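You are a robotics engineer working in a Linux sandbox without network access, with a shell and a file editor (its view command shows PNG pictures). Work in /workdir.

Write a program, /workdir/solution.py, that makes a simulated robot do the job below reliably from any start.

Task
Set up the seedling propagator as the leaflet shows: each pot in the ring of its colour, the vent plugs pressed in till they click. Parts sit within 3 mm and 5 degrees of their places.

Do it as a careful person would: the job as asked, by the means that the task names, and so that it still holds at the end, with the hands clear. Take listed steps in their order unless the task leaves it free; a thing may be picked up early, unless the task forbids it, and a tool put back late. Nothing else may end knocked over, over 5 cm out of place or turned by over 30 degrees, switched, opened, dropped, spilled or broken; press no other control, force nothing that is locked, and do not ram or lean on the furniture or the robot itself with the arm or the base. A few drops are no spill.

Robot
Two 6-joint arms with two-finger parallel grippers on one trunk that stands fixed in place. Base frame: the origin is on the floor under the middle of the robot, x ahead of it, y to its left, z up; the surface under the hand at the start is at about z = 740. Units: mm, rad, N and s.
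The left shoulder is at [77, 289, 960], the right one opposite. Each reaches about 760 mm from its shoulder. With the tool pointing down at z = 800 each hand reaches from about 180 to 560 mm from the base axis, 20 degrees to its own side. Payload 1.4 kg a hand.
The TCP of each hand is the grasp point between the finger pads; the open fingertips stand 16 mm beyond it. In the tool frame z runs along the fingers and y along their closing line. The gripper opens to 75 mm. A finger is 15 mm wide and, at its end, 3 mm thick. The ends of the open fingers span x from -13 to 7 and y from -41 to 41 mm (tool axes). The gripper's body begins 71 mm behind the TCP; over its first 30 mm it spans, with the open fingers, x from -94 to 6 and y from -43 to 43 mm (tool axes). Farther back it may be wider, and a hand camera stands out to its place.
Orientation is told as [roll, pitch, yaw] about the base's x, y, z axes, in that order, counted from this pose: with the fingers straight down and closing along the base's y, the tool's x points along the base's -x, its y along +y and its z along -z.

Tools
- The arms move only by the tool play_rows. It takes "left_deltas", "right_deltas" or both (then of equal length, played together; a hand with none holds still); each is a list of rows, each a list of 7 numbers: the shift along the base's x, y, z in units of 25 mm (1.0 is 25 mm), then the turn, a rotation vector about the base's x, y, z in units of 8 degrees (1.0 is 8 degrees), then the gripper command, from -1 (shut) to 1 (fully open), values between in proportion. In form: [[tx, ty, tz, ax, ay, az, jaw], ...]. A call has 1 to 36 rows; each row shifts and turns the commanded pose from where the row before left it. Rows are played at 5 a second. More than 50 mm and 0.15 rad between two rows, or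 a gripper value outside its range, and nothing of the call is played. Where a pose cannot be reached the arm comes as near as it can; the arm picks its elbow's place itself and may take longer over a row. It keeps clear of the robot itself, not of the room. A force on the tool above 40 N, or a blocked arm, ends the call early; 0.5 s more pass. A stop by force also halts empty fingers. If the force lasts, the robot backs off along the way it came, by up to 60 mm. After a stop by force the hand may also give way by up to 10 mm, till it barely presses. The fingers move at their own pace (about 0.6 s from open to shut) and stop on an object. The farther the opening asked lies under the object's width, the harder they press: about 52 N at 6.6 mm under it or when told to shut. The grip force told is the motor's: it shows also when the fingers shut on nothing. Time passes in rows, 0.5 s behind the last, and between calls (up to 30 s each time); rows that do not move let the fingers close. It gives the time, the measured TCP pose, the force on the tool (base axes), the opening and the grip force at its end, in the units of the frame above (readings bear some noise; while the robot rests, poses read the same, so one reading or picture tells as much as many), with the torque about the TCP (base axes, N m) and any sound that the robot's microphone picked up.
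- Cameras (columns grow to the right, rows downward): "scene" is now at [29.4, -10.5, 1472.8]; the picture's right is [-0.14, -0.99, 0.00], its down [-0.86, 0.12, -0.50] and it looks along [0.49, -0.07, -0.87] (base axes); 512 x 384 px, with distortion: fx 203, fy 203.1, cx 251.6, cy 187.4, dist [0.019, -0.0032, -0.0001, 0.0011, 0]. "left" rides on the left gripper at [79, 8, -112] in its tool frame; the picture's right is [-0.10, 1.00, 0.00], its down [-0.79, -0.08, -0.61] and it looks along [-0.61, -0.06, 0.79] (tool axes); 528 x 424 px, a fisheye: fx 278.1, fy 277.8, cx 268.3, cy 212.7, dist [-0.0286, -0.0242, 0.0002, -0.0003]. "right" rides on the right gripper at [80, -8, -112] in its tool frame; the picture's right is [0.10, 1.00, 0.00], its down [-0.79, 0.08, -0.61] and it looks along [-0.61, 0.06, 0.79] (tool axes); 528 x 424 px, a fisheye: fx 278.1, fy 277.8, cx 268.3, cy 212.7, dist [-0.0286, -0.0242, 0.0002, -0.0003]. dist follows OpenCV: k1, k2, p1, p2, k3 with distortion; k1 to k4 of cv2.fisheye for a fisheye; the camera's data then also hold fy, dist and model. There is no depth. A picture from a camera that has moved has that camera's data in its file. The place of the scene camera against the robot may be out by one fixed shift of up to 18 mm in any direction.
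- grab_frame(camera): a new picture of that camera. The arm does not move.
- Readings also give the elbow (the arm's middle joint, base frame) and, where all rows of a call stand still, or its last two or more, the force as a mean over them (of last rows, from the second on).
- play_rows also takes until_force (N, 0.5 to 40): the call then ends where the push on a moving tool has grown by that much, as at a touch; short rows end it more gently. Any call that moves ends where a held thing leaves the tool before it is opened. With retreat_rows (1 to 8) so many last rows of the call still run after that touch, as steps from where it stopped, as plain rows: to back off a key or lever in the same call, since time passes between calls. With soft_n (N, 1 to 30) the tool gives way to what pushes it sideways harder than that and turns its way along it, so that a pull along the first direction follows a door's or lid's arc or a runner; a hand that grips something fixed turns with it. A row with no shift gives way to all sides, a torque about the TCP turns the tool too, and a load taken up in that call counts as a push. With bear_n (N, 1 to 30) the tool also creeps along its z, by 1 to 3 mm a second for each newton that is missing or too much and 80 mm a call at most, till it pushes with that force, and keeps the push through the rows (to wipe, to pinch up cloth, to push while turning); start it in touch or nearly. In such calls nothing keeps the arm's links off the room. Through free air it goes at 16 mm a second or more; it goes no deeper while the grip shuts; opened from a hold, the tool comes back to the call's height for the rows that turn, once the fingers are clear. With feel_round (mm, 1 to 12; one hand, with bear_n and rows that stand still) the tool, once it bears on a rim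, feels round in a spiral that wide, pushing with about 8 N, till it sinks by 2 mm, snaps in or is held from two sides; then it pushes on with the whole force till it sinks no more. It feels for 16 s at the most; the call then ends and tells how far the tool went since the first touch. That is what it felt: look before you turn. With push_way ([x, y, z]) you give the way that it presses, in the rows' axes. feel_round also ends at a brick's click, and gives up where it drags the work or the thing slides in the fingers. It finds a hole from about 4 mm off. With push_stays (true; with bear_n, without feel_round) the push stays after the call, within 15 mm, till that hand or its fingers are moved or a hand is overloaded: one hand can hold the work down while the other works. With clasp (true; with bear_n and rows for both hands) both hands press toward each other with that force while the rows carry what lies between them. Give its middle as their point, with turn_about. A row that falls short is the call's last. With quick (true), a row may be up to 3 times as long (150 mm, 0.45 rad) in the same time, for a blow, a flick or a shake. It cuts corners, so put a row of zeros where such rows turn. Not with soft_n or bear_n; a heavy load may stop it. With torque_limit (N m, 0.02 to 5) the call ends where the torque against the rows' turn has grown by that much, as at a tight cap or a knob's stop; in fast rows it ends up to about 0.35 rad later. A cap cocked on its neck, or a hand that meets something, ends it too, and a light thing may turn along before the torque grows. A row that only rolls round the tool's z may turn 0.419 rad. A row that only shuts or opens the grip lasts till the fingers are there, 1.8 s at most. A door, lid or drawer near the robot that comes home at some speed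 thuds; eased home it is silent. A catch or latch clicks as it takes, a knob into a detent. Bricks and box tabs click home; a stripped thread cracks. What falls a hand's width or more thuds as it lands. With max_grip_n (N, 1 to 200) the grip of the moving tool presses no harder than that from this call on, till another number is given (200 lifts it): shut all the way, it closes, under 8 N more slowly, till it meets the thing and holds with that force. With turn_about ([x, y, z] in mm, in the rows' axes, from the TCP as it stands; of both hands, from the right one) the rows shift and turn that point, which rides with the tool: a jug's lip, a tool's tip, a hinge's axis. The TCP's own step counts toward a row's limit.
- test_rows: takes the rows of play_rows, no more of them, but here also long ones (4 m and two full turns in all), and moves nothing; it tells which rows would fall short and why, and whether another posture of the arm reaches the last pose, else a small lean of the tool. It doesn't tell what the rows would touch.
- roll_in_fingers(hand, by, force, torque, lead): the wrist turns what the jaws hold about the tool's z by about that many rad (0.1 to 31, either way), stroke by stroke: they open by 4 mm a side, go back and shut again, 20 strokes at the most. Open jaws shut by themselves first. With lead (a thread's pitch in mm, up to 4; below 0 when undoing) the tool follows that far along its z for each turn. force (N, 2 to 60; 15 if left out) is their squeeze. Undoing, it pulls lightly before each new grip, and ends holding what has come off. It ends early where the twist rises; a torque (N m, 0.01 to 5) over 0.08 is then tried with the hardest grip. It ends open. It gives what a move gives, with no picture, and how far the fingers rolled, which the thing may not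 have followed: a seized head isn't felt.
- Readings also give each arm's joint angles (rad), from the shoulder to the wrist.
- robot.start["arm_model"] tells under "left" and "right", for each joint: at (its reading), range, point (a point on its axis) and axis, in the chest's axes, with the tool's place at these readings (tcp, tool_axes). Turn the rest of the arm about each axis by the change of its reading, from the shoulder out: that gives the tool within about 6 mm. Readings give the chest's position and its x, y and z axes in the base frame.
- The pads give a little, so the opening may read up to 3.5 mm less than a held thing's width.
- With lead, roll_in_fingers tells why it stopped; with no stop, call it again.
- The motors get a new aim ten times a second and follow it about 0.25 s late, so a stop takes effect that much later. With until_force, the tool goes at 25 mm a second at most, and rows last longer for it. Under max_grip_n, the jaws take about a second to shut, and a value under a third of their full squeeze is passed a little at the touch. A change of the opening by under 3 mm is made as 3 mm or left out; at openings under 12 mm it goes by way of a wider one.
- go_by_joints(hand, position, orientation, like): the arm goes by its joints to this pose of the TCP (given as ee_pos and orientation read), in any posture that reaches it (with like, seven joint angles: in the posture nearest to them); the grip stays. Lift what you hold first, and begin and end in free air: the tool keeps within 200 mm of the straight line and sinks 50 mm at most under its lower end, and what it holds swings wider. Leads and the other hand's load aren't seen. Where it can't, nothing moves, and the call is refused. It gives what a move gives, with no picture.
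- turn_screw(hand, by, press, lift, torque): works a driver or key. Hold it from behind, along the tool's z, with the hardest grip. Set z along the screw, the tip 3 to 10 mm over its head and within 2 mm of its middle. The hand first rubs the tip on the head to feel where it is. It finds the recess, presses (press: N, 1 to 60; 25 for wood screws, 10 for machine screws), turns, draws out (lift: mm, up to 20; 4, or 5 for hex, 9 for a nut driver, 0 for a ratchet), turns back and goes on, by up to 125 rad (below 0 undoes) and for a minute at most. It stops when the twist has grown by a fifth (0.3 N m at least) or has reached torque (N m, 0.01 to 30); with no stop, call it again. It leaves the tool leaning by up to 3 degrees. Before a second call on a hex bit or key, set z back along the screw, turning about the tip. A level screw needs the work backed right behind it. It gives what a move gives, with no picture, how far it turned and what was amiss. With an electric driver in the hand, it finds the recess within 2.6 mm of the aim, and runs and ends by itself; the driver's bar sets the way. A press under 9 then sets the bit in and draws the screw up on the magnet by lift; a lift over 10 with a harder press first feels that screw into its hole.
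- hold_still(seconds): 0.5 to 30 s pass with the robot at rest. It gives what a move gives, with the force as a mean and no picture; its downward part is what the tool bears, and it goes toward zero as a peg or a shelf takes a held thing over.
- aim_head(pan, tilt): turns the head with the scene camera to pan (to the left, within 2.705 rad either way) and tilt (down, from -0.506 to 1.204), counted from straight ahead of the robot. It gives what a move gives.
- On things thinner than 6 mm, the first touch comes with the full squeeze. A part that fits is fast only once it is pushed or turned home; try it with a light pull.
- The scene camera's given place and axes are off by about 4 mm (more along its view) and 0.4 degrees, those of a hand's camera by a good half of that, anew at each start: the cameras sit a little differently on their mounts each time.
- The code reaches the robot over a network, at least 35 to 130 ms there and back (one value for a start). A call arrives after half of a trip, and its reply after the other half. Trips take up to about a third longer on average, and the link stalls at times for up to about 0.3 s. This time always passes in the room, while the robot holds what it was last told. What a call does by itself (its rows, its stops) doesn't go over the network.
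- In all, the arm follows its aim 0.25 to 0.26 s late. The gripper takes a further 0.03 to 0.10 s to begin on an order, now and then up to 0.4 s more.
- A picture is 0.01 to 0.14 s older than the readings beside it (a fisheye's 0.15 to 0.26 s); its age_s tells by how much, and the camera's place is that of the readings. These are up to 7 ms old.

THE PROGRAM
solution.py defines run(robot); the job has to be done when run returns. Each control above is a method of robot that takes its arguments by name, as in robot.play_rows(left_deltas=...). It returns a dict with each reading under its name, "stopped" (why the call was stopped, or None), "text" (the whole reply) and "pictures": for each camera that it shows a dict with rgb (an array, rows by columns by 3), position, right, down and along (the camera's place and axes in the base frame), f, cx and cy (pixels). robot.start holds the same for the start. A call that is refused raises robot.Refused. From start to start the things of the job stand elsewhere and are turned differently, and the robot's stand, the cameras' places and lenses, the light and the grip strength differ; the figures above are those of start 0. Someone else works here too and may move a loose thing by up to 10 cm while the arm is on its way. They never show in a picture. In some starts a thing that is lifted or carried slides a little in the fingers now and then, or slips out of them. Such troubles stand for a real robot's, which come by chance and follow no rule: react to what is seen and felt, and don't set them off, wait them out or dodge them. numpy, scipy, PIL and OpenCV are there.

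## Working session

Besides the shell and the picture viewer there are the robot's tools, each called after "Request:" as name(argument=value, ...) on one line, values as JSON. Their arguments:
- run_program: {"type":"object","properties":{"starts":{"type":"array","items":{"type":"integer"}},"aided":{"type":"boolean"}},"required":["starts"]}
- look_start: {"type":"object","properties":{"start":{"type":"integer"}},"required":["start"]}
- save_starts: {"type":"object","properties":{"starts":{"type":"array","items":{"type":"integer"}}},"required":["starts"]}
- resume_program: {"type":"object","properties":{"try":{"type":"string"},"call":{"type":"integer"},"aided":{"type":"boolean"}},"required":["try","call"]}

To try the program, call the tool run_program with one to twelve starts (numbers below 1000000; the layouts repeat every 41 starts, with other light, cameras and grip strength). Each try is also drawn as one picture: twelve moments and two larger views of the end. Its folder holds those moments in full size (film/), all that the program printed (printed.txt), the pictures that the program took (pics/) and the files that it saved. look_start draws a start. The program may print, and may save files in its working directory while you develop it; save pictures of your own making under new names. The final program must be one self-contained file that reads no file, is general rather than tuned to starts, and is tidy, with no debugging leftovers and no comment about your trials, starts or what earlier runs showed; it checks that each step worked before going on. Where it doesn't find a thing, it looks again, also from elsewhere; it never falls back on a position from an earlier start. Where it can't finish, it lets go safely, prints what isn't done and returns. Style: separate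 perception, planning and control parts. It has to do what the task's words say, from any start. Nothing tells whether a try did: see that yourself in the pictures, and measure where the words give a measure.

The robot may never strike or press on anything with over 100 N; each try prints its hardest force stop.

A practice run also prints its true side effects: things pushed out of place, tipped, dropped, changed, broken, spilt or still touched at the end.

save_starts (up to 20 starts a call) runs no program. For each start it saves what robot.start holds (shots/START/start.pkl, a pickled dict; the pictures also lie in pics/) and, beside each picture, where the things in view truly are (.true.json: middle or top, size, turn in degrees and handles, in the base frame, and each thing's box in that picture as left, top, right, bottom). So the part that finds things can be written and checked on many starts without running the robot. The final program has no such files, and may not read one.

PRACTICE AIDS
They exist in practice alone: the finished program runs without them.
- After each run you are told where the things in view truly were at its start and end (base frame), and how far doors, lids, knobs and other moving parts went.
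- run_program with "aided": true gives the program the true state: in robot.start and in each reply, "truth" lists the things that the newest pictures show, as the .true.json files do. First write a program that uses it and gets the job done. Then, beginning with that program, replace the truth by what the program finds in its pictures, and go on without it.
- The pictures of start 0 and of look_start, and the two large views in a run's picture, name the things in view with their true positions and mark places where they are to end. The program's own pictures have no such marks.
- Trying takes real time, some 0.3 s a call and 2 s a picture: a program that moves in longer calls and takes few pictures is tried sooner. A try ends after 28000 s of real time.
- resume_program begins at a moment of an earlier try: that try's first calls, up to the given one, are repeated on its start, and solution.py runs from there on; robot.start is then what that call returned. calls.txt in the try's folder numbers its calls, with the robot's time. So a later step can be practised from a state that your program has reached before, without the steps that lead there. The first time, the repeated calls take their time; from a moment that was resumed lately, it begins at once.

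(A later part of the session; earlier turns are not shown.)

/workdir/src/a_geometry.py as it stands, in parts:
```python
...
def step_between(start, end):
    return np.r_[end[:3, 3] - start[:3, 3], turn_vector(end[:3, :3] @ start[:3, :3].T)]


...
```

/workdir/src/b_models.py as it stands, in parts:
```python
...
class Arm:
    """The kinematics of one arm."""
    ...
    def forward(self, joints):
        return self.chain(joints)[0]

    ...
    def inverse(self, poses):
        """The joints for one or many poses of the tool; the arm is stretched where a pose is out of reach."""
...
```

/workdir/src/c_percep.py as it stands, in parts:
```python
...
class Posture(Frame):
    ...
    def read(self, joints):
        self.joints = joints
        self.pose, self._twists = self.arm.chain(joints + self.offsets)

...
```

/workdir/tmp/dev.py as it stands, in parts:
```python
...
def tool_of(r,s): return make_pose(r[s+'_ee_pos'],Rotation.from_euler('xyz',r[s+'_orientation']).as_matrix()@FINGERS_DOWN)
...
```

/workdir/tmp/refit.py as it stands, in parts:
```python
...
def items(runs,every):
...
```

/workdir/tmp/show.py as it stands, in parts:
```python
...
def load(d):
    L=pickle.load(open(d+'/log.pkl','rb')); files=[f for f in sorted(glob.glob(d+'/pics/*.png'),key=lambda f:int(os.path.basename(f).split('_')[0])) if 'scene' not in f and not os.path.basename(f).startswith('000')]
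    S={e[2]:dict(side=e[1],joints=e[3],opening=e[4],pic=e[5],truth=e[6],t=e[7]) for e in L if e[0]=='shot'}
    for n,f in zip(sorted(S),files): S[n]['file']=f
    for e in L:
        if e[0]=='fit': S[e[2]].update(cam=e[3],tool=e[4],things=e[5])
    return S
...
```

```bash
cd /workdir && cat > tmp/steps.py <<'E'
import pickle,sys,numpy as np
np.set_printoptions(precision=1,suppress=True,linewidth=220,formatter={'float':lambda v:f'{v:6.1f}'})
log=pickle.load(open(f'runs/{sys.argv[1]}/log.pkl','rb')); t0,t1=map(float,sys.argv[2:4])
last={}
for e in log:
    if e[0]=='play':
        _,side,cmd,j,mid,f,op,t=e
        if t0<=t<=t1 and side in last and len(cmd):
            pj,pc=last[side]
            print(f'{t:6.1f} {side[0]} n{len(cmd):2d} dcmd',(cmd[-1]-pc)*1e3,'dj',(j-pj)*1e3,'lag',(cmd[-1]-j)*1e3,'mid',mid[1:3]*1e3)
        if len(cmd): last[side]=(j,cmd[-1])
    elif e[0]=='shot' and t0<=e[-1]<=t1: print('   shot',e[2], 'q', e[3].round(2).tolist())
E
python tmp/steps.py 016_start17 272 330; echo; python tmp/steps.py 016_start17 121 163
```

```text
 273.4 l n16 dcmd [-325.3  460.5 -1025.9  601.2  -76.1 -106.3] dj [-319.7  433.8 -1034.6  607.0  -72.1 -102.5] lag [  -3.6    7.5    3.9   -2.4   -3.2   -4.7] mid [  -1.9   -0.0]
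   shot 54 q [0.48, 1.14, 0.48, 0.87, 1.48, -0.06]
 275.1 l n 3 dcmd [  -3.4   26.9   49.4  -65.3   -0.6   -5.1] dj [  -2.1   33.7   28.1  -51.7   -0.1   -1.3] lag [  -4.9    0.6   25.3  -16.0   -3.7   -8.6] mid [  -5.7    4.8]
 276.3 l n 2 dcmd [  -0.9  -11.4    9.5  -13.4    5.4   -0.6] dj [  -2.8    1.7   22.4  -21.1   -0.3   -0.7] lag [  -3.0  -12.5   12.4   -8.3    2.0   -8.4] mid [ -10.8    9.8]
 277.4 l n 2 dcmd [   5.3  -34.3   29.6  -18.6    5.9    5.2] dj [   3.2  -18.6   31.0  -15.7    4.5    1.1] lag [  -0.9  -28.2   11.0  -11.2    3.4   -4.3] mid [ -10.8    7.6]
 278.6 l n 2 dcmd [  -6.0   18.0  -14.6   -2.4  -11.1   -3.9] dj [  -5.1    6.6  -10.5   -5.3  -10.3   -4.5] lag [  -1.7  -16.7    6.8   -8.3    2.5   -3.7] mid [ -10.1    5.7]
 279.8 l n 2 dcmd [   5.5    6.6  -10.1   22.0   10.0   -2.6] dj [   3.0   -9.4   -7.8   14.9    6.3   -0.6] lag [   0.8   -0.7    4.6   -1.2    6.2   -5.6] mid [ -10.1    9.4]
 280.9 l n 2 dcmd [  -5.4   -9.4   36.7  -25.6  -10.7    3.9] dj [  -2.6    6.2   38.9  -21.1   -0.5    1.6] lag [  -2.0  -16.3    2.4   -5.8   -4.0   -3.4] mid [ -10.1   10.7]
 282.1 l n 2 dcmd [   6.0  -22.8  -14.4    2.7   11.7    7.5] dj [   4.0   -9.0  -36.5   12.0    6.0    1.6] lag [  -0.0  -30.1   24.5  -15.1    1.6    2.6] mid [ -10.1    4.1]
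   shot 55 q [0.47, 1.15, 0.55, 0.79, 1.49, -0.06]
 283.7 l n 2 dcmd [   1.7  -19.1   68.3  -28.2   -9.8    2.5] dj [   0.3  -21.8   77.3  -27.3   -3.9    0.6] lag [   1.4  -27.4   15.4  -16.0   -4.2    4.5] mid [ -10.5   15.5]
 284.9 l n 2 dcmd [  -2.6   17.7  -14.7   -5.8    4.4   -5.3] dj [  -1.8   -6.7  -24.9   -9.5    0.3   -1.1] lag [   0.5   -2.9   25.7  -12.4   -0.1    0.4] mid [  -9.7   12.3]
 286.2 l n 3 dcmd [   2.6   21.3   19.7   15.0    0.3    5.1] dj [   1.8   21.2   10.3   16.5    0.2    0.9] lag [   1.3   -2.9   35.0  -13.9   -0.0    4.6] mid [  -9.7   20.8]
 287.5 l n 2 dcmd [  -2.5  -11.7  -38.9   11.6   -5.6   -4.8] dj [  -0.5   -6.5  -10.8    4.3   -1.1    0.1] lag [  -0.7   -8.1    6.9   -6.6   -4.5   -0.3] mid [ -14.6   23.3]
 288.6 l n 2 dcmd [   2.4   -6.5   26.2  -21.6    4.8    0.1] dj [  -1.0    1.9   13.7  -13.5   -0.5   -0.9] lag [   2.7  -16.5   19.4  -14.6    0.8    0.7] mid [ -14.6   19.9]
 289.8 l n 2 dcmd [   0.6    1.9  -23.4   16.1    5.3    4.3] dj [   0.9    0.4  -12.7    2.1    2.0    1.2] lag [   2.4  -14.9    8.6   -0.7    4.2    3.8] mid [ -14.6   16.5]
   shot 56 q [0.47, 1.14, 0.6, 0.76, 1.49, -0.06]
 291.4 l n 2 dcmd [   0.6    0.4   -0.7    3.2   -4.3    1.2] dj [   1.1   -9.7  -12.0    8.8   -0.5   -1.7] lag [   1.9   -4.9   20.0   -6.2    0.4    6.7] mid [ -14.6   16.6]
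 292.6 l n 2 dcmd [  -5.4  -30.3   44.3  -29.1   -7.0   -1.4] dj [  -3.4  -11.7   36.2  -13.3   -4.4    0.7] lag [  -0.1  -23.6   28.2  -22.1   -2.3    4.7] mid [ -14.6   21.2]
 293.7 l n 2 dcmd [   6.3   13.0   20.5  -16.3   12.1    1.3] dj [   3.1    2.6   37.4  -31.2    2.6   -0.3] lag [   3.1  -13.2   11.2   -7.2    7.2    6.2] mid [ -10.6   20.8]
 294.9 l n 2 dcmd [  -2.5    2.6  -28.4   20.3   -5.7   -4.8] dj [  -0.5   -2.4  -29.9   21.2    1.1    0.1] lag [   1.1   -8.2   12.7   -8.1    0.4    1.3] mid [ -10.6   13.7]
 296.1 l n 2 dcmd [  -0.5   -2.4   23.6  -17.9    1.1    4.7] dj [  -0.8    7.6   17.0  -10.5   -0.4    0.4] lag [   1.4  -18.1   19.4  -15.5    1.9    5.6] mid [ -10.6   16.5]
 297.2 l n 2 dcmd [   2.9    7.6  -33.7   23.2    5.2    0.8] dj [   1.4   -8.1  -23.1   10.1    0.4    0.5] lag [   2.9   -2.5    8.8   -2.5    6.7    6.0] mid [ -10.6   14.5]
   shot 57 q [0.47, 1.11, 0.63, 0.74, 1.49, -0.06]
 298.8 l n 2 dcmd [  -2.4   -8.1   36.3  -24.2   -5.2    0.2] dj [  -0.7    7.1   30.6  -12.6    0.3   -0.0] lag [   1.2  -17.7   14.5  -14.1    1.3    6.3] mid [ -10.6   15.4]
 299.9 l n 2 dcmd [   2.8    7.1  -34.0   22.3    0.3    0.9] dj [   1.4  -10.5  -31.2    9.6   -0.4   -0.6] lag [   2.6   -0.1   11.7   -1.4    2.0    7.8] mid [ -10.6   11.8]
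 301.1 l n 2 dcmd [  -5.4   19.2   18.8    0.6   -6.4   -5.1] dj [  -2.6    9.7   26.7   -1.3   -0.9    1.1] lag [  -0.2    9.4    3.7    0.6   -3.5    1.5] mid [ -10.6   15.0]
 302.2 l n 2 dcmd [   6.1  -19.6  -21.6   -0.2   11.8    6.7] dj [   1.6   -4.0  -22.8    5.6    0.4    3.0] lag [   4.3   -6.2    5.0   -5.2    7.9    5.2] mid [ -10.2    7.3]
 303.4 l n 2 dcmd [   0.4   -4.0   26.4  -19.3    1.2   -7.6] dj [   0.4    4.9   28.1  -20.0    0.9   -0.2] lag [   4.3  -15.1    3.4   -4.5    8.2   -2.2] mid [ -10.2    9.6]
 304.6 l n 2 dcmd [  -2.7    4.9  -31.8   23.2    0.4    4.2] dj [  -1.2   -7.4  -43.5   22.8    0.3    1.0] lag [   2.8   -2.7   15.0   -4.2    8.3    1.0] mid [ -10.2    3.9]
   shot 58 q [0.47, 1.11, 0.62, 0.75, 1.49, -0.05]
 306.3 l n 3 dcmd [   1.9   20.9   19.6  -11.8    1.9   -3.5] dj [   1.1   18.7   16.0   -5.8    3.7   -1.1] lag [   3.5   -0.5   18.6  -10.2    6.5   -1.4] mid [ -10.2   11.6]
 307.5 l n 2 dcmd [  -2.2  -13.4  -35.8   26.3  -10.5    8.3] dj [   0.7   -2.0  -25.3   24.2    1.5    2.3] lag [   0.6  -11.9    8.2   -8.1   -5.4    4.5] mid [ -13.9   11.2]
 308.6 l n 2 dcmd [  -2.5   -2.0   22.2  -18.3    0.2   -3.0] dj [  -2.8   -0.7    9.4  -12.7   -0.7   -0.5] lag [   0.9  -13.2   21.0  -13.7   -4.6    2.0] mid [ -13.9   13.2]
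 309.8 l n 2 dcmd [   6.0   -0.7    1.3   11.6   10.9    6.0] dj [   1.7   -9.0   29.2   -6.2   -0.5    3.3] lag [   5.2   -4.9   -6.9    4.2    6.8    4.7] mid [ -13.9   13.1]
 311.0 l n 2 dcmd [   0.3   -9.0   -8.2  -22.1    0.8   -3.5] dj [   1.9    0.4  -18.2  -16.5    4.6    0.4] lag [   3.6  -14.3    3.1   -1.4    3.0    0.8] mid [ -13.9    1.9]
 312.1 l n 2 dcmd [  -5.4    0.4   18.1   17.4  -10.6    4.9] dj [  -2.1   -5.3   25.1    7.4   -3.1   -0.4] lag [   0.4   -8.6   -3.9    8.5   -4.5    6.1] mid [ -13.9    5.6]
 313.3 l n 2 dcmd [   5.4   -5.3   26.3  -39.4   10.2    0.3] dj [   2.4    0.7    7.2  -17.1    2.4    1.5] lag [   3.5  -14.7   15.2  -13.7    3.4    5.0] mid [ -13.9   -1.4]
 314.4 l n 2 dcmd [  -5.0    0.7    5.1   -5.5   -9.9   -7.9] dj [  -2.7    6.0  -11.3    5.5   -3.0   -1.3] lag [   1.1  -19.9   31.5  -24.7   -3.5   -1.6] mid [ -13.9   -1.4]
 315.6 l n 2 dcmd [   5.0    6.0    1.1   -4.5    9.9    7.9] dj [   1.3    0.1   12.9  -11.9   -0.4   -0.6] lag [   4.8  -14.0   19.7  -17.3    6.8    6.9] mid [ -13.9   -1.4]
 317.0 l n 2 dcmd [  -2.5    0.1   13.8  -13.7   -6.6   -9.8] dj [   0.4   -0.4   24.8  -24.4    0.4   -2.1] lag [   1.9  -13.6    8.6   -6.6   -0.3   -0.9] mid [ -13.9   -1.4]
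 318.1 l n 2 dcmd [  -2.9   -0.4   14.7  -14.8   -5.8    2.4] dj [  -0.8    1.4    1.6   -0.1    1.5    1.7] lag [  -0.2  -15.3   21.8  -21.3   -7.6   -0.1] mid [ -13.9   -1.4]
 319.3 l n 2 dcmd [   2.5    1.4   11.0  -12.0    1.9    6.6] dj [   1.4    0.4   10.4  -13.8    0.1    0.5] lag [   0.9  -14.4   22.5  -19.5   -5.8    6.0] mid [ -13.9   -1.4]
 320.4 l n 2 dcmd [  -2.3    0.4   13.1  -13.7   -0.6   -8.9] dj [  -1.8   -1.3   10.2  -10.8   -0.6   -0.5] lag [   0.3  -12.6   25.3  -22.4   -5.8   -2.3] mid [ -13.9   -1.4]
 321.6 l n 2 dcmd [   5.1   18.4   15.6  -16.3    0.6    8.9] dj [   2.4    7.2   32.6  -29.8   -1.9    3.2] lag [   3.0   -1.4    8.3   -8.8   -3.4    3.5] mid [ -13.9   -1.4]
 322.8 l n 2 dcmd [  -5.1  -12.5    0.6   -5.0    9.5   -8.8] dj [  -3.1   -1.4    0.4   -0.9    1.1   -2.4] lag [   1.0  -12.5    8.6  -12.9    5.0   -2.9] mid [ -13.9   -1.4]
 323.9 l n 2 dcmd [   5.2   -1.4   17.2  -17.2    1.0    9.6] dj [   3.7    0.0   18.1  -23.3    1.4    2.4] lag [   2.5  -13.9    7.7   -6.9    4.7    4.3] mid [ -13.9   -1.4]
 325.1 l n 2 dcmd [  -5.1    0.0   14.3  -15.5  -10.6   -8.9] dj [  -3.2   -0.9   15.3  -14.2   -2.3   -1.8] lag [   0.6  -13.0    6.7   -8.2   -3.5   -2.8] mid [ -13.9   -1.4]
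 326.2 l n 2 dcmd [   5.0   -0.9   16.5  -17.3   10.2    4.4] dj [   2.7   -1.4   11.1  -11.9    1.9    1.5] lag [   2.9  -12.6   12.1  -13.6    4.8    0.1] mid [ -13.9   -1.4]
 327.4 l n 2 dcmd [  -5.0   -1.4   17.5  -18.2  -10.2   -4.4] dj [  -2.2    3.4    5.1  -13.4   -2.0   -0.8] lag [   0.1  -17.3   24.5  -18.3   -3.5   -3.5] mid [ -13.9   -1.4]
 328.6 l n 2 dcmd [   2.2    3.4   -6.3    4.2   10.3    0.4] dj [  -0.6   -3.7   10.1   -8.3   -0.7   -2.0] lag [   2.9  -10.2    8.2   -5.9    7.4   -1.1] mid [ -13.9   -1.4]
   shot 59 q [0.47, 1.13, 0.8, 0.56, 1.49, -0.05]

 121.5 r n 2 dcmd [  -6.3   -1.1    3.4   -2.4    0.6    0.6] dj [  -3.6    2.6   -1.9    2.5    0.6    1.4] lag [  -2.0   -6.7    8.8  -21.1   11.9    4.8] mid [  -4.1   -6.2]
   shot 20 q [0.6, 1.15, 0.85, 0.66, 1.91, 0.63]
 122.9 r n 2 dcmd [  -1.8    2.6  -12.2   16.2    0.0    1.9] dj [  -0.2   -2.4    7.9    3.8    3.5    4.8] lag [  -3.7   -1.7  -11.3   -8.6    8.4    1.9] mid [  -4.1   -3.4]
 124.0 r n 2 dcmd [  -0.2   31.3  -35.6   21.9  -10.5   -8.6] dj [  -1.5   17.0  -31.2   18.6   -3.0   -2.9] lag [  -2.4   12.6  -15.7   -5.4    0.9   -3.7] mid [  -4.1   -3.4]
 125.2 r n 2 dcmd [   5.1  -17.6   -7.0    4.7   10.3    8.3] dj [   2.5    0.7   -4.9    5.6    0.1    1.8] lag [   0.2   -5.7  -17.8   -6.3   11.1    2.8] mid [  -5.0   -5.1]
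 126.4 r n 2 dcmd [  -5.9    0.7   -3.4    1.2    0.3   -8.5] dj [  -3.0   -0.3    0.2   -0.7    0.6   -0.3] lag [  -2.7   -4.7  -21.4   -4.4   10.8   -5.4] mid [  -5.0   -7.0]
 127.5 r n 2 dcmd [   5.4   -0.3   -1.7    0.1   -5.0   -0.3] dj [   2.6   -1.1  -14.2    5.4   -2.5   -1.4] lag [   0.1   -3.9   -8.9   -9.7    8.3   -4.3] mid [  -5.0   -9.5]
 128.7 r n 2 dcmd [  -5.8   -1.1   22.3  -15.9    4.9    8.1] dj [  -2.1    0.0   12.5   -9.2    2.6    1.1] lag [  -3.6   -5.0    0.9  -16.4   10.6    2.7] mid [  -5.0   -6.1]
   shot 21 q [0.6, 1.16, 0.82, 0.68, 1.92, 0.63]
 130.1 r n 2 dcmd [   6.2    0.0   22.8  -25.7    1.9    2.8] dj [   3.4   -1.1   23.7  -33.7    6.4    0.3] lag [  -0.8   -4.0    0.0   -8.4    6.1    5.2] mid [  -5.0   -6.5]
 131.4 r n 2 dcmd [  -5.0   -1.1   11.5  -12.8  -10.1   -0.1] dj [  -3.0   -4.4   11.5  -11.8    0.9   -0.1] lag [  -2.8   -0.7    0.0   -9.4   -4.8    5.2] mid [  -5.0   -6.5]
 132.5 r n 2 dcmd [   5.3   34.5  -41.6   30.0    0.7    0.5] dj [   3.1    8.7  -17.5   13.9    1.4    0.3] lag [  -0.7   25.1  -24.0    6.7   -5.5    5.4] mid [  -5.0   -6.5]
   shot 22 q [0.61, 1.16, 0.84, 0.65, 1.92, 0.63]
 133.9 r n 2 dcmd [  -4.9  -30.1  -11.8   18.5   -3.3    1.5] dj [  -2.8   -0.6  -15.3   28.5   -4.3    2.4] lag [  -2.8   -4.4  -20.5   -3.4   -4.5    4.5] mid [  -5.0   -6.5]
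 135.1 r n 2 dcmd [   5.6   34.0  -36.2   28.2   -1.5    0.9] dj [   3.2    9.5  -30.4   23.0   -2.3    4.3] lag [  -0.4   20.2  -26.3    1.9   -3.7    1.1] mid [  -5.0   -8.9]
 136.4 r n 2 dcmd [  -6.0  -22.7   26.0  -20.6   -1.3   -9.2] dj [  -3.4    2.0   10.9  -19.1   -3.0   -5.1] lag [  -2.9   -4.5  -11.1    0.3   -2.1   -3.0] mid [  -2.5  -12.7]
 137.5 r n 2 dcmd [   5.5    2.0  -22.9   21.3    4.8    8.9] dj [   2.0    1.7  -18.4   26.1    0.1    0.9] lag [   0.5   -4.3  -15.6   -4.4    2.6    5.0] mid [  -2.5  -15.2]
   shot 23 q [0.6, 1.18, 0.79, 0.71, 1.91, 0.64]
 138.9 r n 2 dcmd [  -5.4    1.7   12.7   -9.9    6.7    1.5] dj [  -2.0   -2.6    6.1   -5.3    1.2   -0.6] lag [  -2.9    0.0   -9.1   -9.0    8.1    7.1] mid [  -2.5  -12.2]
 140.1 r n 2 dcmd [   5.5   -2.6    3.8   -3.6   -5.2    1.1] dj [   3.4    5.1  -10.5    7.9   -0.0    4.6] lag [  -0.9   -7.7    5.2  -20.5    2.9    3.6] mid [  -2.5  -14.2]
 141.2 r n 2 dcmd [  -5.9    5.1  -14.8    5.1    5.5   -8.5] dj [  -4.0   -1.8    4.2  -12.1   -0.5   -1.9] lag [  -2.8   -0.7  -13.8   -3.3    8.9   -3.1] mid [  -2.5   -9.6]
 142.4 r n 2 dcmd [   5.7   -1.8    4.2   13.0    0.4    3.8] dj [   2.8   -0.1   -1.6   22.6    1.1    0.7] lag [   0.1   -2.4   -8.0  -12.9    8.3    0.1] mid [  -2.5   -9.6]
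 143.6 r n 2 dcmd [  -5.5   -0.1    7.6  -17.3   -5.0    0.7] dj [  -2.8   -2.0    8.6  -20.7   -0.9    0.1] lag [  -2.5   -0.5   -9.0   -9.5    4.2    0.6] mid [  -2.5   -9.6]
   shot 24 q [0.6, 1.18, 0.79, 0.7, 1.92, 0.64]
 144.9 r n 2 dcmd [  -1.6   -2.0  -13.0    8.7    6.5   -4.8] dj [  -0.2    1.6   -3.3    1.4    1.2   -2.0] lag [  -3.8   -4.1  -18.7   -2.3    9.5   -2.2] mid [  -2.5  -12.6]
   shot 25 q [0.6, 1.18, 0.79, 0.71, 1.92, 0.64]
 146.4 r n 2 dcmd [  -0.7    1.6   -2.7    2.3    0.8    8.4] dj [  -0.7    0.5   -1.7    2.2   -0.2    4.0] lag [  -3.8   -3.0  -19.7   -2.1   10.6    2.2] mid [  -2.5  -11.8]
   shot 26 q [0.6, 1.18, 0.79, 0.71, 1.92, 0.64]
 147.9 r n 2 dcmd [   5.6    0.5   39.0  -39.7    2.3   -8.1] dj [   3.5   -5.4   27.2  -33.6    3.6   -3.9] lag [  -1.8    2.8   -7.9   -8.2    9.3   -2.0] mid [  -2.5  -11.8]
 149.1 r n 2 dcmd [  -4.9   33.5  -43.7   32.7   -4.8    8.3] dj [  -3.5   15.1  -29.4   21.0    1.6   -0.5] lag [  -3.1   21.2  -22.1    3.4    2.8    6.8] mid [  -2.5  -11.8]
 150.3 r n 2 dcmd [   4.9  -23.8   39.7  -35.8   -5.0   -0.2] dj [   3.4   -4.4   23.2  -36.8    9.7    1.7] lag [  -1.6    1.8   -5.7    4.4  -11.8    5.0] mid [  -2.5  -11.8]
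   shot 27 q [0.6, 1.18, 0.81, 0.66, 1.93, 0.64]
 151.7 r n 2 dcmd [  -5.7   35.5  -87.6   69.5   -2.7  -12.9] dj [  -3.3   14.3  -54.9   63.7  -11.8   -5.6] lag [  -4.0   23.0  -38.4   10.2   -2.8   -2.3] mid [  -2.5  -11.8]
 152.8 r n 2 dcmd [  -0.5  -22.9    6.8  -20.1   -1.5    8.1] dj [  -1.6    2.0  -11.8    4.7   -6.4    2.8] lag [  -2.8   -1.9  -19.8  -14.6    2.1    3.0] mid [   0.1  -19.2]
   shot 28 q [0.6, 1.2, 0.74, 0.73, 1.91, 0.63]
 154.3 r n 2 dcmd [  -3.1   38.0  -38.5   38.3   11.3    3.6] dj [  -2.4   16.5  -27.5   18.3    5.8    0.5] lag [  -3.5   19.6  -30.7    5.5    7.6    6.1] mid [   0.1  -16.2]
 155.4 r n 2 dcmd [   2.6  -19.4   -1.4    0.7  -11.0    1.0] dj [   1.4    5.6  -22.5   18.4   -1.3    3.4] lag [  -2.4   -5.3   -9.6  -12.3   -2.2    3.6] mid [   0.3  -18.8]
 156.6 r n 2 dcmd [  -2.5    5.6   10.6   -8.8   -0.4   -8.3] dj [  -1.7   -0.9    3.9   -4.2   -1.5   -0.2] lag [  -3.1    1.1   -2.9  -16.9   -1.1   -4.6] mid [   0.3  -11.9]
   shot 29 q [0.6, 1.22, 0.7, 0.76, 1.92, 0.64]
 158.0 r n 2 dcmd [  -0.6   -0.9   26.1  -27.1   11.3   10.1] dj [   0.3   -1.8   15.6  -19.3   -0.1    0.8] lag [  -4.0    2.1    7.6  -24.7   10.4    4.8] mid [   0.3  -11.5]
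 159.2 r n 2 dcmd [   0.0   -1.8    1.7   -0.7    0.0   -0.0] dj [   0.0   -2.1    7.7   -5.6    0.0    0.0] lag [  -4.0    2.3    1.6  -19.8   10.4    4.7] mid [   0.3  -11.5]
 160.3 r n 2 dcmd [  -0.1   -2.1   19.3  -20.0   -0.2   -0.1] dj [   0.3   -0.3    3.3   -4.6    1.3   -0.3] lag [  -4.4    0.6   17.6  -35.2    8.9    4.9] mid [   0.3  -11.5]
 161.5 r n 2 dcmd [   0.1   33.9  -43.9   25.2    0.4    0.4] dj [  -0.2    2.8   -0.5   -5.6    1.0    0.3] lag [  -4.1   31.7  -25.8   -4.4    8.3    5.0] mid [   0.3  -11.5]
   shot 30 q [0.6, 1.22, 0.72, 0.72, 1.92, 0.64]
 162.9 r n 2 dcmd [   7.8  -31.4  -12.1   33.6    2.8    2.4] dj [   3.2   -1.0   -5.9   15.4    2.3    2.4] lag [   0.5    1.3  -32.1   13.9    8.8    4.9] mid [   0.3  -11.5]
```

```bash
cd /workdir && export OMP_NUM_THREADS=1 OPENBLAS_NUM_THREADS=1 && ls runs | sed 's/_start.*//' | uniq -c && cat > tmp/jcheck.py <<'E'
exec(open('/workdir/tmp/dev.py').read())
np.set_printoptions(precision=2,suppress=True,linewidth=200)
rows=[]
for d in sorted(glob.glob('runs/010_start*')):
    st,L=pickle.load(open(d+'/log.pkl','rb'))
    for e in L:
        r=e['r']
        for side in ('left','right'):
            q=np.array(r[side+'_joint angles'])[[0,1,3,4,5,6]]; a=Arm(side); T=tool_of(r,side)
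            rows.append(np.r_[q,(a.inverse(T)-q)*1e3,step_between(a.forward(q),T)*[1,1,1,1e3,1e3,1e3]])
print({k:v for k,v in r.items() if k.startswith('left')})
R=np.unique(np.array(rows),axis=0); print(len(R))
for lo,hi in ((0,0.7),(0.7,1.0),(1,1.4),(1.4,1.8),(1.8,3)):
    m=(R[:,2]>lo)&(R[:,2]<=hi)
    if m.any(): print(lo,hi,m.sum(),'dq mean',R[m,6:12].mean(0),'sd',R[m,6:12].std(0),'pose mean',R[m,12:].mean(0),'sd',R[m,12:].std(0))
E
python tmp/jcheck.py
```

```text
      1 002
      1 004
      1 005
      1 006
      2 007
      1 008
      1 009
      6 010
      3 011
      3 012
      1 013
      1 014
      1 015
      4 016
{'left_ee_pos': [230.5, 433.0, 997.8], 'left_orientation': [0.009, -0.002, 0.005], 'left_contact_force': [1.3, 0.3, -0.1], 'left_wrist_torque': [0.02, 0.01, 0.06], 'left_opening': 75.0, 'left_gripper_force': 0.0, 'left_joint angles': [-0.552, -0.079, 0.0, 1.831, 1.384, 1.578, -0.546], 'left_elbow': [59.1, 298.9, 1223.0]}
119
1 1.4 21 dq mean [ 0.29  0.24 -0.14  0.07  0.04  0.3 ] sd [0.63 0.88 1.24 1.16 0.62 0.83] pose mean [ 0.01  0.02 -0.05 -0.08  0.18 -0.19] sd [0.2  0.23 0.22 0.59 1.08 0.8 ]
1.4 1.8 19 dq mean [-0.04  0.1   0.04 -0.1  -0.05 -0.04] sd [0.56 0.83 0.79 0.77 1.12 0.78] pose mean [ 0.06  0.02 -0.05  0.02 -0.04 -0.03] sd [0.22 0.24 0.2  1.24 1.01 0.79]
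1.8 3 79 dq mean [ 0.09  0.3   0.02 -0.33  0.07  0.02] sd [0.86 0.99 0.99 0.9  0.81 0.8 ] pose mean [ 0.08 -0.01 -0.07  0.08  0.02  0.08] sd [0.28 0.17 0.18 0.79 1.06 1.07]
```

```bash
cd /workdir && awk '$1>95 && $1<187' runs/016_start3/dbg.txt | cut -c1-150 | grep -v "refit" | tail -52; python tmp/steps.py 016_start3 119 126;  python tmp/steps.py 016_start3 140 146
```

```text
 109.3    lower 15.35 [  0.8  -0.5 -14.9][-0.4  0.4 -0. ] [2.1 1.1 0.4]
 110.5    lower 11.85 [  0.2   1.2 -11.2][0.1 0.1 0.1] [-0.7 -1.6 -0.7]
 111.7    lower 8.35 [-0.4 -0.7 -8.8][-0.4  0.5 -0.2] [ 1.   0.5 -1.3]
 112.8    lower 6.5 [-0.5  0.9 -5.9][-0.4  0.6  0.1] [ 0.6  0.6 -0.3]
 116.3   #19 m9 rack 600/1.00 e[0.1 0.4 0.4]y-0.1t0.6/1 tray 227/0.62 e[1.7 2.  0. ]y-0.1t0.0/0
 116.3 align [0.5 1.5 0.1][-0.3  0.5 -0. ]
 120.0   #20 m3 rack 601/1.00 e[0.8 0.4 0.6]y-0.2t0.4/1 tray 202/0.77 e[1.8 2.1 0. ]y-0.2t0.0/0
 120.0 align [-1.1 -0.5 -1.1][-0.2  0.3  0.1]
 121.5   #21 m1 rack 601/1.00 e[ 1.3  0.4 -0.3]y-0.2t0.3/0 tray 220/0.61 e[1.8 2.  0. ]y-0.2t0.0/0
 121.5 align [-0.6 -0.4 -0.2][-0.2  0.2 -0. ]
 123.0 entered [-1.3  0.3  0.1][-0.2  0.6  0.1] [0.6 1.4 0.7]
 124.1    lower -0.13 [-1.   0.3 -2.9][-0.1  0.4  0. ] [-0.7 -2.   1.7]
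 125.3    lower -3 [-2.3 -0.9 -2.6][-0.1  0.5  0.1] [-1.9 -1.7  2.8]
 125.3   #22 m3 rack 602/1.00 e[ 1.1  1.6 -0.2]y-0.2t0.6/1 tray 234/0.58 e[1.7 0.9 0. ]y-0.3t0.0/0
 125.3 down [-2.7 -1.7 -2.8][-0.   0.6 -0.1] fault 4.75 [-1.9 -1.7  2.8]
 130.3   #23 m4 rack 602/1.00 e[ 0.6 -0.2  0.6]y-0.4t0.5/0 tray 263/0.53 e[1.8 1.1 0. ]y-0.3t0.0/0
 130.3 align [ 2.3  1.5 -0.1][ 0.4 -0.3  0.1]
 135.2   #24 m4 rack 602/1.00 e[ 0.6  1.4 -0.3]y-0.3t0.0/0 tray 239/0.59 e[1.8 1.  0. ]y-0.3t0.0/0
 135.2 align [ 0.1 -1.5  0.8][-0.  0. -0.]
 137.8   #25 m2 rack 602/1.00 e[ 1.7  1.  -0.3]y-0.2t0.0/0 tray 236/0.63 e[1.9 0.8 0. ]y-0.4t0.0/0
 137.8 align [ 0.2 -1.2  0.9][-0.   0.  -0.1]
 140.4   #26 m2 rack 602/1.00 e[ 1.6  0.7 -0.7]y-0.3t0.1/0 tray 228/0.66 e[1.9 0.8 0. ]y-0.4t0.0/0
 140.4 align [ 0.4 -0.9  0.2][-0.  -0.1 -0.1]
 143.0 entered [-0.8 -1.3 -0.1][-0.2  0.3 -0. ] [1.7 1.  0.9]
 144.2    lower 0.08 [-0.8 -1.3 -3.4][-0.3  0.3 -0. ] [0.9 1.3 0.7]
 145.3    lower -3 [-1.6 -1.5 -2.4][-0.5  0.6 -0.1] [0.8 1.2 2.1]
 145.3   #27 m4 rack 604/1.00 e[ 2.   1.4 -0.3]y-0.4t0.8/1 tray 254/0.57 e[1.8 0.7 0. ]y-0.4t0.0/0
 145.3 down [-2.5 -0.8 -2.7][-0.2  0.8 -0.1] fault 4.39 [0.8 1.2 2.1]
 147.9   #28 m2 rack 604/1.00 e[ 0.9  0.7 -0.2]y-0.4t0.2/0 tray 203/0.68 e[1.8 0.9 0. ]y-0.5t0.0/0
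 147.9 align [ 1.4  0.6 -1.3][-0.   0.2 -0. ]
 151.7   #29 m3 rack 603/1.00 e[ 1.7  1.1 -0.6]y-0.6t0.6/1 tray 214/0.69 e[1.9 0.8 0. ]y-0.5t0.0/0
 151.7 align [-0.6 -1.1  1.2][-0.4  0.5  0.1]
 154.2   #30 m2 rack 603/1.00 e[ 1.2  1.  -1. ]y-0.5t0.4/0 tray 224/0.68 e[1.9 0.8 0. ]y-0.5t0.0/0
 154.2 align [0.  0.  0.6][-0.3  0.2 -0. ]
 155.7 entered [-1.  -1.4 -0.1][-0.7  0.6 -0. ] [0.6 2.3 0.5]
 156.8    lower 0.13 [-0.4  0.1 -3. ][-0.2  0.3  0. ] [-0.1 -1.4 -0.8]
 158.0    lower -3 [-1.  -1.1 -2.8][-0.3  0.2  0. ] [-1.9 -0.7  1.7]
 158.0   #31 m3 rack 601/1.00 e[ 1.4  1.  -1.3]y-0.5t0.5/0 tray 219/0.69 e[1.9 0.8 0. ]y-0.5t0.0/0
 158.0 down [-2.6 -1.3 -3.6][-0.4  0.2 -0. ] fault 5.34 [-1.9 -0.7  1.7]
 165.2   #32 m6 rack 601/1.00 e[ 1.   1.1 -0.7]y-0.6t0.7/1 tray 265/0.62 e[1.9 0.7 0. ]y-0.6t0.0/0
 165.2 align [-0.3  1.3  1.2][ 0.3 -0.6  0. ]
 170.1   #33 m4 rack 601/1.00 e[ 0.9  1.  -0.5]y-0.6t0.4/1 tray 226/0.68 e[2.  0.7 0. ]y-0.6t0.0/0
 170.1 align [-1.2  0.4  0.1][ 0.2 -0.3 -0. ]
 172.8   #34 m2 rack 601/1.00 e[ 0.6  1.6 -0.8]y-0.6t0.5/1 tray 266/0.61 e[2.  0.7 0. ]y-0.6t0.0/0
 172.8 align [0.1 0.8 0.3][ 0.3 -0.5 -0. ]
 180.1   #35 m6 rack 601/1.00 e[ 1.   0.8 -1.3]y-0.5t0.6/1 tray 268/0.59 e[2.  0.7 0. ]y-0.7t0.0/0
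 180.1 align [ 0.7  0.6 -0.2][ 0.3 -0.4 -0.2]
 183.9 entered [0.3 0.  2.6][0.1 0.1 0.2] [ 1.   0.3 -0.9]
 185.1    lower -2.63 [-0.6 -0.2  1.1][-0.3  0.2  0.1] [1.9 1.5 0.9]
 186.2    lower -3 [-0.1 -0.6  1.1][-0.1  0.3  0.1] [ 0.6  1.2 -0.7]
 186.2   #36 m5 rack 584/1.00 e[ 0.8  0.6 -0. ]y0.4t0.1/0 tray 342/0.64 e[1.8 0.6 0. ]y-0.7t0.0/0
 186.2 down [1.  0.  0.1][-0.   0.1 -0.1] fault 1.15 [ 0.6  1.2 -0.7]
 120.0 r n 2 dcmd [  -2.3   -1.6   21.1  -17.5   -0.9    4.3] dj [  -0.4   -0.0    2.3   -3.3   -1.5    0.4] lag [   2.3   -5.5    5.9   -9.8   -4.9    1.1] mid [  -5.5   -8.4]
   shot 20 q [0.76, 0.85, 1.32, 0.72, 1.69, 0.59]
 121.5 r n 2 dcmd [   2.8   -0.0    0.9    1.7   -0.1    0.4] dj [   0.4    0.4    2.4   -0.1    0.4   -0.2] lag [   4.7   -5.9    4.4   -8.0   -5.4    1.7] mid [  -5.5   -5.8]
   shot 21 q [0.76, 0.85, 1.32, 0.72, 1.7, 0.59]
 123.0 r n 2 dcmd [  -2.7    0.4   22.5  -27.5    5.6    4.4] dj [  -0.3   -1.8   16.6  -20.5    4.3    0.6] lag [   2.3   -3.8   10.3  -15.0   -4.2    5.5] mid [  -5.5   -5.0]
 124.1 r n 2 dcmd [   2.6   31.9  -34.8   27.3   -5.1   -3.9] dj [   0.4    4.5   -6.1    5.0   -0.4   -1.0] lag [   4.5   23.7  -18.5    7.3   -8.8    2.5] mid [  -5.5   -5.0]
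 125.3 r n 2 dcmd [  -2.5    5.1    2.9  -19.7    0.0    3.9] dj [  -0.2    7.3  -12.2    5.1    0.5    1.8] lag [   2.2   21.4   -3.4  -17.6   -9.3    4.6] mid [  -5.5   -5.0]
   shot 22 q [0.76, 0.86, 1.32, 0.71, 1.7, 0.59]
 140.4 r n 2 dcmd [  -0.6    0.0   -0.8    1.5    5.0   -4.3] dj [  -1.3   -0.5    0.2    0.2   -0.3   -1.3] lag [  -3.1   -5.0  -25.0   20.1    2.5   -4.8] mid [  -5.5  -14.8]
   shot 26 q [0.75, 0.85, 1.31, 0.73, 1.69, 0.59]
 141.8 r n 2 dcmd [  -1.4   -0.5    0.4    0.5    0.7    4.3] dj [  -1.8    0.3   -1.6    1.9    1.1    1.3] lag [  -2.7   -5.9  -23.0   18.7    2.1   -1.8] mid [  -5.5  -15.7]
 143.0 r n 2 dcmd [   2.4    0.3   38.6  -41.1    0.3   -3.5] dj [   1.3   -0.8   13.2  -20.4    0.9   -0.1] lag [  -1.6   -4.8    2.3   -2.1    1.4   -5.3] mid [  -5.5  -15.4]
 144.2 r n 2 dcmd [  -2.2   -0.8    5.2   -6.4  -10.0    0.0] dj [  -0.6   -0.7    2.4   -2.8   -1.8   -0.7] lag [  -3.2   -4.8    5.2   -5.7   -6.7   -4.5] mid [  -5.5  -15.4]
 145.3 r n 2 dcmd [   2.8   -0.7   14.3  -18.4   10.1    4.0] dj [   0.2   -3.8   10.8  -13.9    2.3   -1.0] lag [  -0.5   -1.7    8.7  -10.2    1.2    0.5] mid [  -5.5  -15.4]
   shot 27 q [0.75, 0.85, 1.34, 0.69, 1.7, 0.59]
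```

```bash
cd /workdir && export OMP_NUM_THREADS=1 OPENBLAS_NUM_THREADS=1 && cat > tmp/band.py <<'E'
import pickle,sys,glob,numpy as np
np.set_printoptions(precision=1,suppress=True,linewidth=220)
eps=[]
for d in sorted(glob.glob('runs/01[1-6]_start*/log.pkl')):
    log=pickle.load(open(d,'rb')); last={}; cur=None
    for e in log:
        if e[0]!='play' or len(e)<8: continue
        _,side,cmd,j,mid,f,op,t=e
        if len(cmd)==0: continue
        if side in last:
            pj,pc=last[side]
            if len(cmd)>6 or cur is None or cur['side']!=side:
                cur=dict(d=d[5:16],side=side,t=t,q=j,op=op,rows=[]); eps.append(cur)
            else: cur['rows'].append((cmd[-1]-pc,j-pj,cmd[-1]-j,f[2]))
        last[side]=(j,cmd[-1])
n=0
for ep in eps:
    if len(ep['rows'])<18 or ep['q'][2]<1.0: continue
    R=np.array([r[:3] for r in ep['rows'] if r[3]<2])*1e3; s=f"{ep['d']} {ep['side'][0]} t{ep['t']:4.0f} q{ep['q'][1:4].round(1)} op{ep['op']:3.0f}"
    for k in (1,2,3):
        s+=' |'
        for sg in (1,-1):
            m=(sg*R[:,1,k]>4)&(sg*R[:,0,k]>0); v=R[m,2,k]
            s+=f' {np.median(v):6.1f}±{v.std():3.1f}({len(v):2d})' if len(v) else ' '*15
    print(s); n+=1
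E
python tmp/band.py
```

```text
012_start11 r t  98 q[0.6 1.6 0.8] op  7 |    4.9±3.0( 5)  -16.9±0.0( 1) |   10.0±4.4( 5)   -7.3±3.9( 3) |    7.9±3.1( 3)   -7.6±4.0( 6)
012_start11 l t 154 q[0.9 1.1 1. ] op 21 |                 -20.1±0.0( 1) |    7.6±3.2( 5)   -5.0±4.2( 3) |    4.4±2.5( 4)   -7.5±2.7( 7)
012_start11 l t 208 q[0.8 1.  1.2] op 11 |   10.7±3.2( 4)                |   12.7±7.7( 8)   -3.4±10.0( 4) |    4.1±7.0( 5)   -6.7±5.6( 8)
012_start11 r t 275 q[0.6 1.5 1. ] op 41 |    6.9±2.0( 5)  -19.1±1.3( 2) |    7.3±2.9( 7)   -9.6±3.2( 3) |    7.1±6.5( 3)   -3.4±3.4( 9)
012_start24 l t 189 q[0.8 1.1 1.1] op 11 |   19.2±5.2( 6)  -19.0±3.3( 2) |   11.2±6.7( 8)   -6.6±8.0( 6) |   -1.0±4.6( 5)  -10.8±4.7(11)
012_start24 l t 449 q[0.8 1.  1.2] op 48 |    5.4±0.0( 1)  -21.6±4.5( 2) |    6.2±5.5( 6)   -2.1±3.5( 3) |    1.9±5.2( 3)   -9.8±3.7( 7)
012_start24 r t 521 q[0.5 1.5 1. ] op 26 |   12.2±5.0( 3)  -20.9±3.9( 3) |    6.8±7.9( 5)   -8.8±5.2( 5) |    2.8±4.7( 4)   -3.6±5.5( 5)
012_start3/ l t 149 q[0.6 1.5 0.8] op 21 |   14.0±4.2( 6)  -21.1±0.7( 3) |    5.5±6.3( 9)   -5.5±3.2( 8) |    5.7±3.2( 8)   -5.6±4.3(12)
012_start3/ r t 230 q[0.7 1.2 1. ] op 11 |   12.6±1.3( 6)  -15.5±7.3( 2) |    4.9±2.9( 9)   -6.6±6.5( 3) |    4.3±2.7( 4)   -6.6±4.7( 9)
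012_start3/ r t 298 q[0.7 1.4 0.8] op 41 |   12.6±4.4( 5)  -19.6±5.0( 2) |    7.6±8.2( 6)   -8.0±3.1( 2) |   -1.0±3.3( 2)  -11.4±7.4( 8)
012_start3/ l t 364 q[0.8 1.3 0.9] op 40 |   15.1±5.9( 4)  -26.0±0.5( 2) |   10.3±7.0( 9)   -7.3±5.4( 5) |    7.4±5.7( 4)   -9.4±4.9( 8)
016_start11 r t  94 q[0.6 1.6 0.8] op  7 |    9.6±3.7( 4)  -20.0±0.0( 1) |    7.0±5.2(12)   -9.5±4.3(11) |    3.8±4.2(13)  -10.8±5.1(13)
016_start11 l t 204 q[1.  1.1 1. ] op 21 |   18.6±0.0( 1)  -26.1±0.0( 1) |   10.7±7.9( 6)    5.7±3.8( 2) |   -0.1±4.7( 3)   -2.9±7.7( 8)
016_start11 r t 258 q[0.5 1.5 1. ] op 10 |    9.5±1.5( 5)  -21.3±0.0( 1) |   14.8±4.1( 9)   -3.8±0.1( 2) |    6.0±0.0( 1)  -11.0±3.9(10)
016_start11 r t 631 q[0.4 1.7 1.1] op 26 |    3.9±7.9( 2)  -19.6±3.0( 2) |   20.9±4.0( 5)   -4.2±4.8( 3) |    9.7±3.6( 4)  -10.5±5.2( 6)
016_start3/ r t 103 q[0.8 1.2 0.9] op  7 |   15.5±5.0( 7)  -13.1±0.0( 1) |   -4.1±6.1(23)  -18.5±5.0(18) |    8.9±4.3(19)    0.7±5.9(24)
016_start3/ r t 268 q[0.7 1.2 1. ] op 11 |   18.6±3.1( 4)  -13.1±0.0( 1) |    0.2±4.7(17)  -11.8±4.6( 7) |    4.3±2.6( 9)   -2.8±4.7(17)
016_start3/ r t 314 q[0.6 1.8 0.4] op 11 |   17.1±4.5( 2)  -13.9±0.0( 1) |    3.9±0.0( 1)  -20.9±6.6( 7) |  -12.8±5.8( 5)  -29.1±8.9( 5)
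016_start3/ l t 396 q[0.5 1.5 0.8] op 11 |   12.3±2.7( 4)  -13.0±0.0( 1) |    9.0±5.1(12)   -9.0±6.5( 5) |    1.1±5.7( 4)  -10.0±4.2(13)
016_start3/ r t 560 q[0.8 1.3 0.9] op 40 |   16.4±1.9( 4)  -15.6±0.0( 1) |   -2.4±4.4( 8)  -17.0±5.6( 7) |    9.0±4.1( 5)   -4.8±5.1( 8)
016_start3/ l t 622 q[0.4 1.9 0.8] op 40 |   10.6±3.8( 6)  -15.0±1.5( 2) |    3.6±4.4( 6)  -10.4±2.9( 5) |    1.0±1.0( 4)   -9.2±3.5( 7)
016_start3/ l t 674 q[0.6 1.2 1.2] op 48 |   10.3±3.7( 2)  -16.6±5.8( 2) |   -4.4±5.5(13)  -16.3±2.8( 2) |    7.7±4.3( 2)   -4.4±3.9(16)
016_start3/ l t 748 q[0.4 1.6 0.9] op 26 |   16.4±1.3( 2)   -5.3±0.0( 1) |    2.9±3.8( 4)  -19.6±1.2( 2) |   12.7±1.5( 2)   -3.9±4.5( 4)
016_start3/ l t 807 q[0.8 1.  1.1] op 26 |   20.9±0.0( 1)  -14.1±0.3( 2) |   -7.5±6.5( 6)  -21.2±7.2( 4) |   14.0±6.4( 3)    2.2±4.4( 5)
```

```bash
cd /workdir && export OMP_NUM_THREADS=1 OPENBLAS_NUM_THREADS=1 && awk '$1>336 && $1<490' runs/016_start11/dbg.txt | grep -E "#|SEARCH|MOVE|released" | cut -c1-170
```

```text
 338.9   #63 m9 white pot 55/0.79 e[ 1.4 -0.4  1.2]t0.5/0 rack 352/0.95 e[ 2.   0.1 -0.4]y-0.1t0.1/0
 343.5   #64 m3 white pot 66/0.67 e[ 1.4 -0.5  1.6]t0.6/0 rack 318/0.98 e[ 2.1  0.1 -0.4]y-0.2t0.1/0
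 343.5 released [ 0.1  0.1 -0.9][-0.2  0.5  0. ] fault 1.18
 343.5 MOVE blue pot right w 42 tilt 10 cost 0.47 from [ 237. -248.  740.] to [322. -99. 744.] cpu 63
 350.3   #65 m2 blue pot 71/0.82 e[ 1.3 -1.5 -0. ]t0.0/0 rack 52/0.87 e[ 2.3  0.  -0.4]y-0.1t0.1/0
 354.0   #66 m2 blue pot 92/0.85 e[ 1.2 -1.6 -0. ]t0.0/0 rack 27/0.82 e[ 2.3  0.1 -0.4]y-0.1t0.1/0
 355.9   #67 m1 blue pot 105/0.84 e[ 1.2 -1.7 -0. ]t0.0/0 rack 17/0.88 e[ 2.4  0.1 -0.4]y-0.1t0.1/0
 359.3   #68 m2 blue pot 83/0.75 e[ 1.1 -2.   0.4]t0.6/0 rack 41/0.66 e[ 2.3  0.2 -0.4]y-0.1t0.1/0
 361.1   #69 m1 blue pot 86/0.91 e[ 1.3 -2.6  0.7]t0.7/1 rack 49/0.71 e[ 2.3  0.2 -0.4]y-0.2t0.1/0
 367.0   #70 m1 blue pot 86/0.91 e[ 1.1 -0.6  0.1]t0.9/1 rack 234/1.00 e[ 1.9 -0.2 -0.4]y-0.1t0.1/0
 371.3   #71 m3 blue pot 88/0.83 e[ 1.  -0.2 -0.2]t0.2/0 rack 216/1.00 e[ 1.9 -0.2 -0.4]y-0.2t0.1/0
 382.3   #72 m9 blue pot 55/0.68 e[ 0.7 -0.6  0.3]t0.3/0 rack 186/0.89 e[ 1.8 -0.2 -0.4]y-0.2t0.1/0
 387.0   #73 m3 blue pot 63/0.58 e[ 0.8 -0.4  1. ]t0.4/0 rack 230/0.93 e[ 1.8 -0.1 -0.3]y-0.2t0.1/0
 387.0 released [ 1.3 -0.5 -1.4][-0.3  0.  -0. ] fault 2.08
 387.0 SEARCH blue pot
 394.7   #74 m2 blue pot 52/0.26 e[ 1.  -0.7  1. ]t0.4/0
 403.8   #75 m2 blue pot 43/0.60 e[1.9 0.1 0.1]t0.5/0
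 403.8 MOVE yellow pot right w 42 tilt -5 cost 0.85 from [ 230. -155.  740.] to [338.  12. 744.] cpu 68
 408.6   #76 m1 yellow pot 72/0.86 e[1.  0.5 1. ]t0.0/0 rack 90/0.85 e[ 2.2  0.3 -0.4]y-0.1t0.1/0 BAD blue pot:0.37
 410.8   #77 m1 yellow pot 87/0.94 e[1.  0.5 1. ]t0.0/0 rack 37/0.59 e[ 2.1  0.3 -0.4]y-0.1t0.1/0
 412.6   #78 m1 yellow pot 100/0.94 e[0.8 0.4 1. ]t0.0/0 rack 34/0.59 e[ 2.1  0.4 -0.4]y-0.1t0.1/0
 415.8   #79 m2 yellow pot 84/0.92 e[ 0.9 -0.6  2.1]t0.4/0 rack 24/0.67 e[ 2.2  0.5 -0.4]y-0.1t0.1/0
 417.5   #80 m1 yellow pot 83/0.91 e[ 0.3 -0.4  1.5]t0.6/1 rack 26/0.62 e[ 2.2  0.3 -0.4]y-0.1t0.1/0
 425.7   #81 m1 yellow pot 84/0.92 e[ 1.8 -0.   0.9]t0.6/1 rack 297/0.95 e[ 1.8 -0.1 -0.4]y-0.1t0.1/0 BAD white pot:0.02
 428.8   #82 m2 yellow pot 83/0.90 e[ 1.5 -0.3  0.8]t0.1/1 rack 309/0.94 e[ 1.7  0.  -0.4]y-0.1t0.1/0 BAD white pot:0.01
 430.6   #83 m1 yellow pot 83/0.90 e[ 1.5 -0.2  0.6]t0.1/1 rack 310/0.93 e[ 1.6  0.1 -0.4]y-0.1t0.1/0 BAD white pot:0.02
 433.6   #84 m2 yellow pot 83/0.88 e[ 1.8 -0.4  0.7]t0.0/1 rack 310/0.94 e[ 1.7  0.1 -0.4]y-0.1t0.1/0 BAD white pot:0.02
 444.9   #85 m9 yellow pot 64/0.75 e[1.4 0.5 1.1]t0.6/0 rack 312/0.90 e[ 1.7  0.2 -0.4]y-0.1t0.1/0 BAD white pot:0.16
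 449.2   #86 m3 yellow pot 65/0.67 e[1.6 0.1 1.2]t0.5/0 rack 306/0.94 e[ 1.8  0.1 -0.4]y-0.1t0.1/0 BAD white pot:0.07
 449.2 released [-1.8 -1.  -0.6][-0.4  0.2 -0. ] fault 2.19
 449.2 SEARCH white pot
 465.2   #87 m3 white pot 53/0.00 e[1.4 0.2 0.7]t0.1/0 BAD yellow pot:0.24
 474.5   #88 m2 white pot 41/0.44 e[1.4 0.5 0.7]t0.1/0
 487.4   #89 m3 white pot 22/0.55 e[1.2 0.8 0.7]t0.1/0
 487.4 MOVE orange pot right w 42 tilt 15 cost 0.17 from [498.  -9. 740.] to [ 375. -107.  744.] cpu 76
```

```bash
cd /workdir && export OMP_NUM_THREADS=1 OPENBLAS_NUM_THREADS=1 && python tmp/show.py 016_start11 1.5 3 73:blue:110 74:blue:110 81:white:110 81:!white:110 87:white:110 87:!white:110
```

```text
(no output)
```

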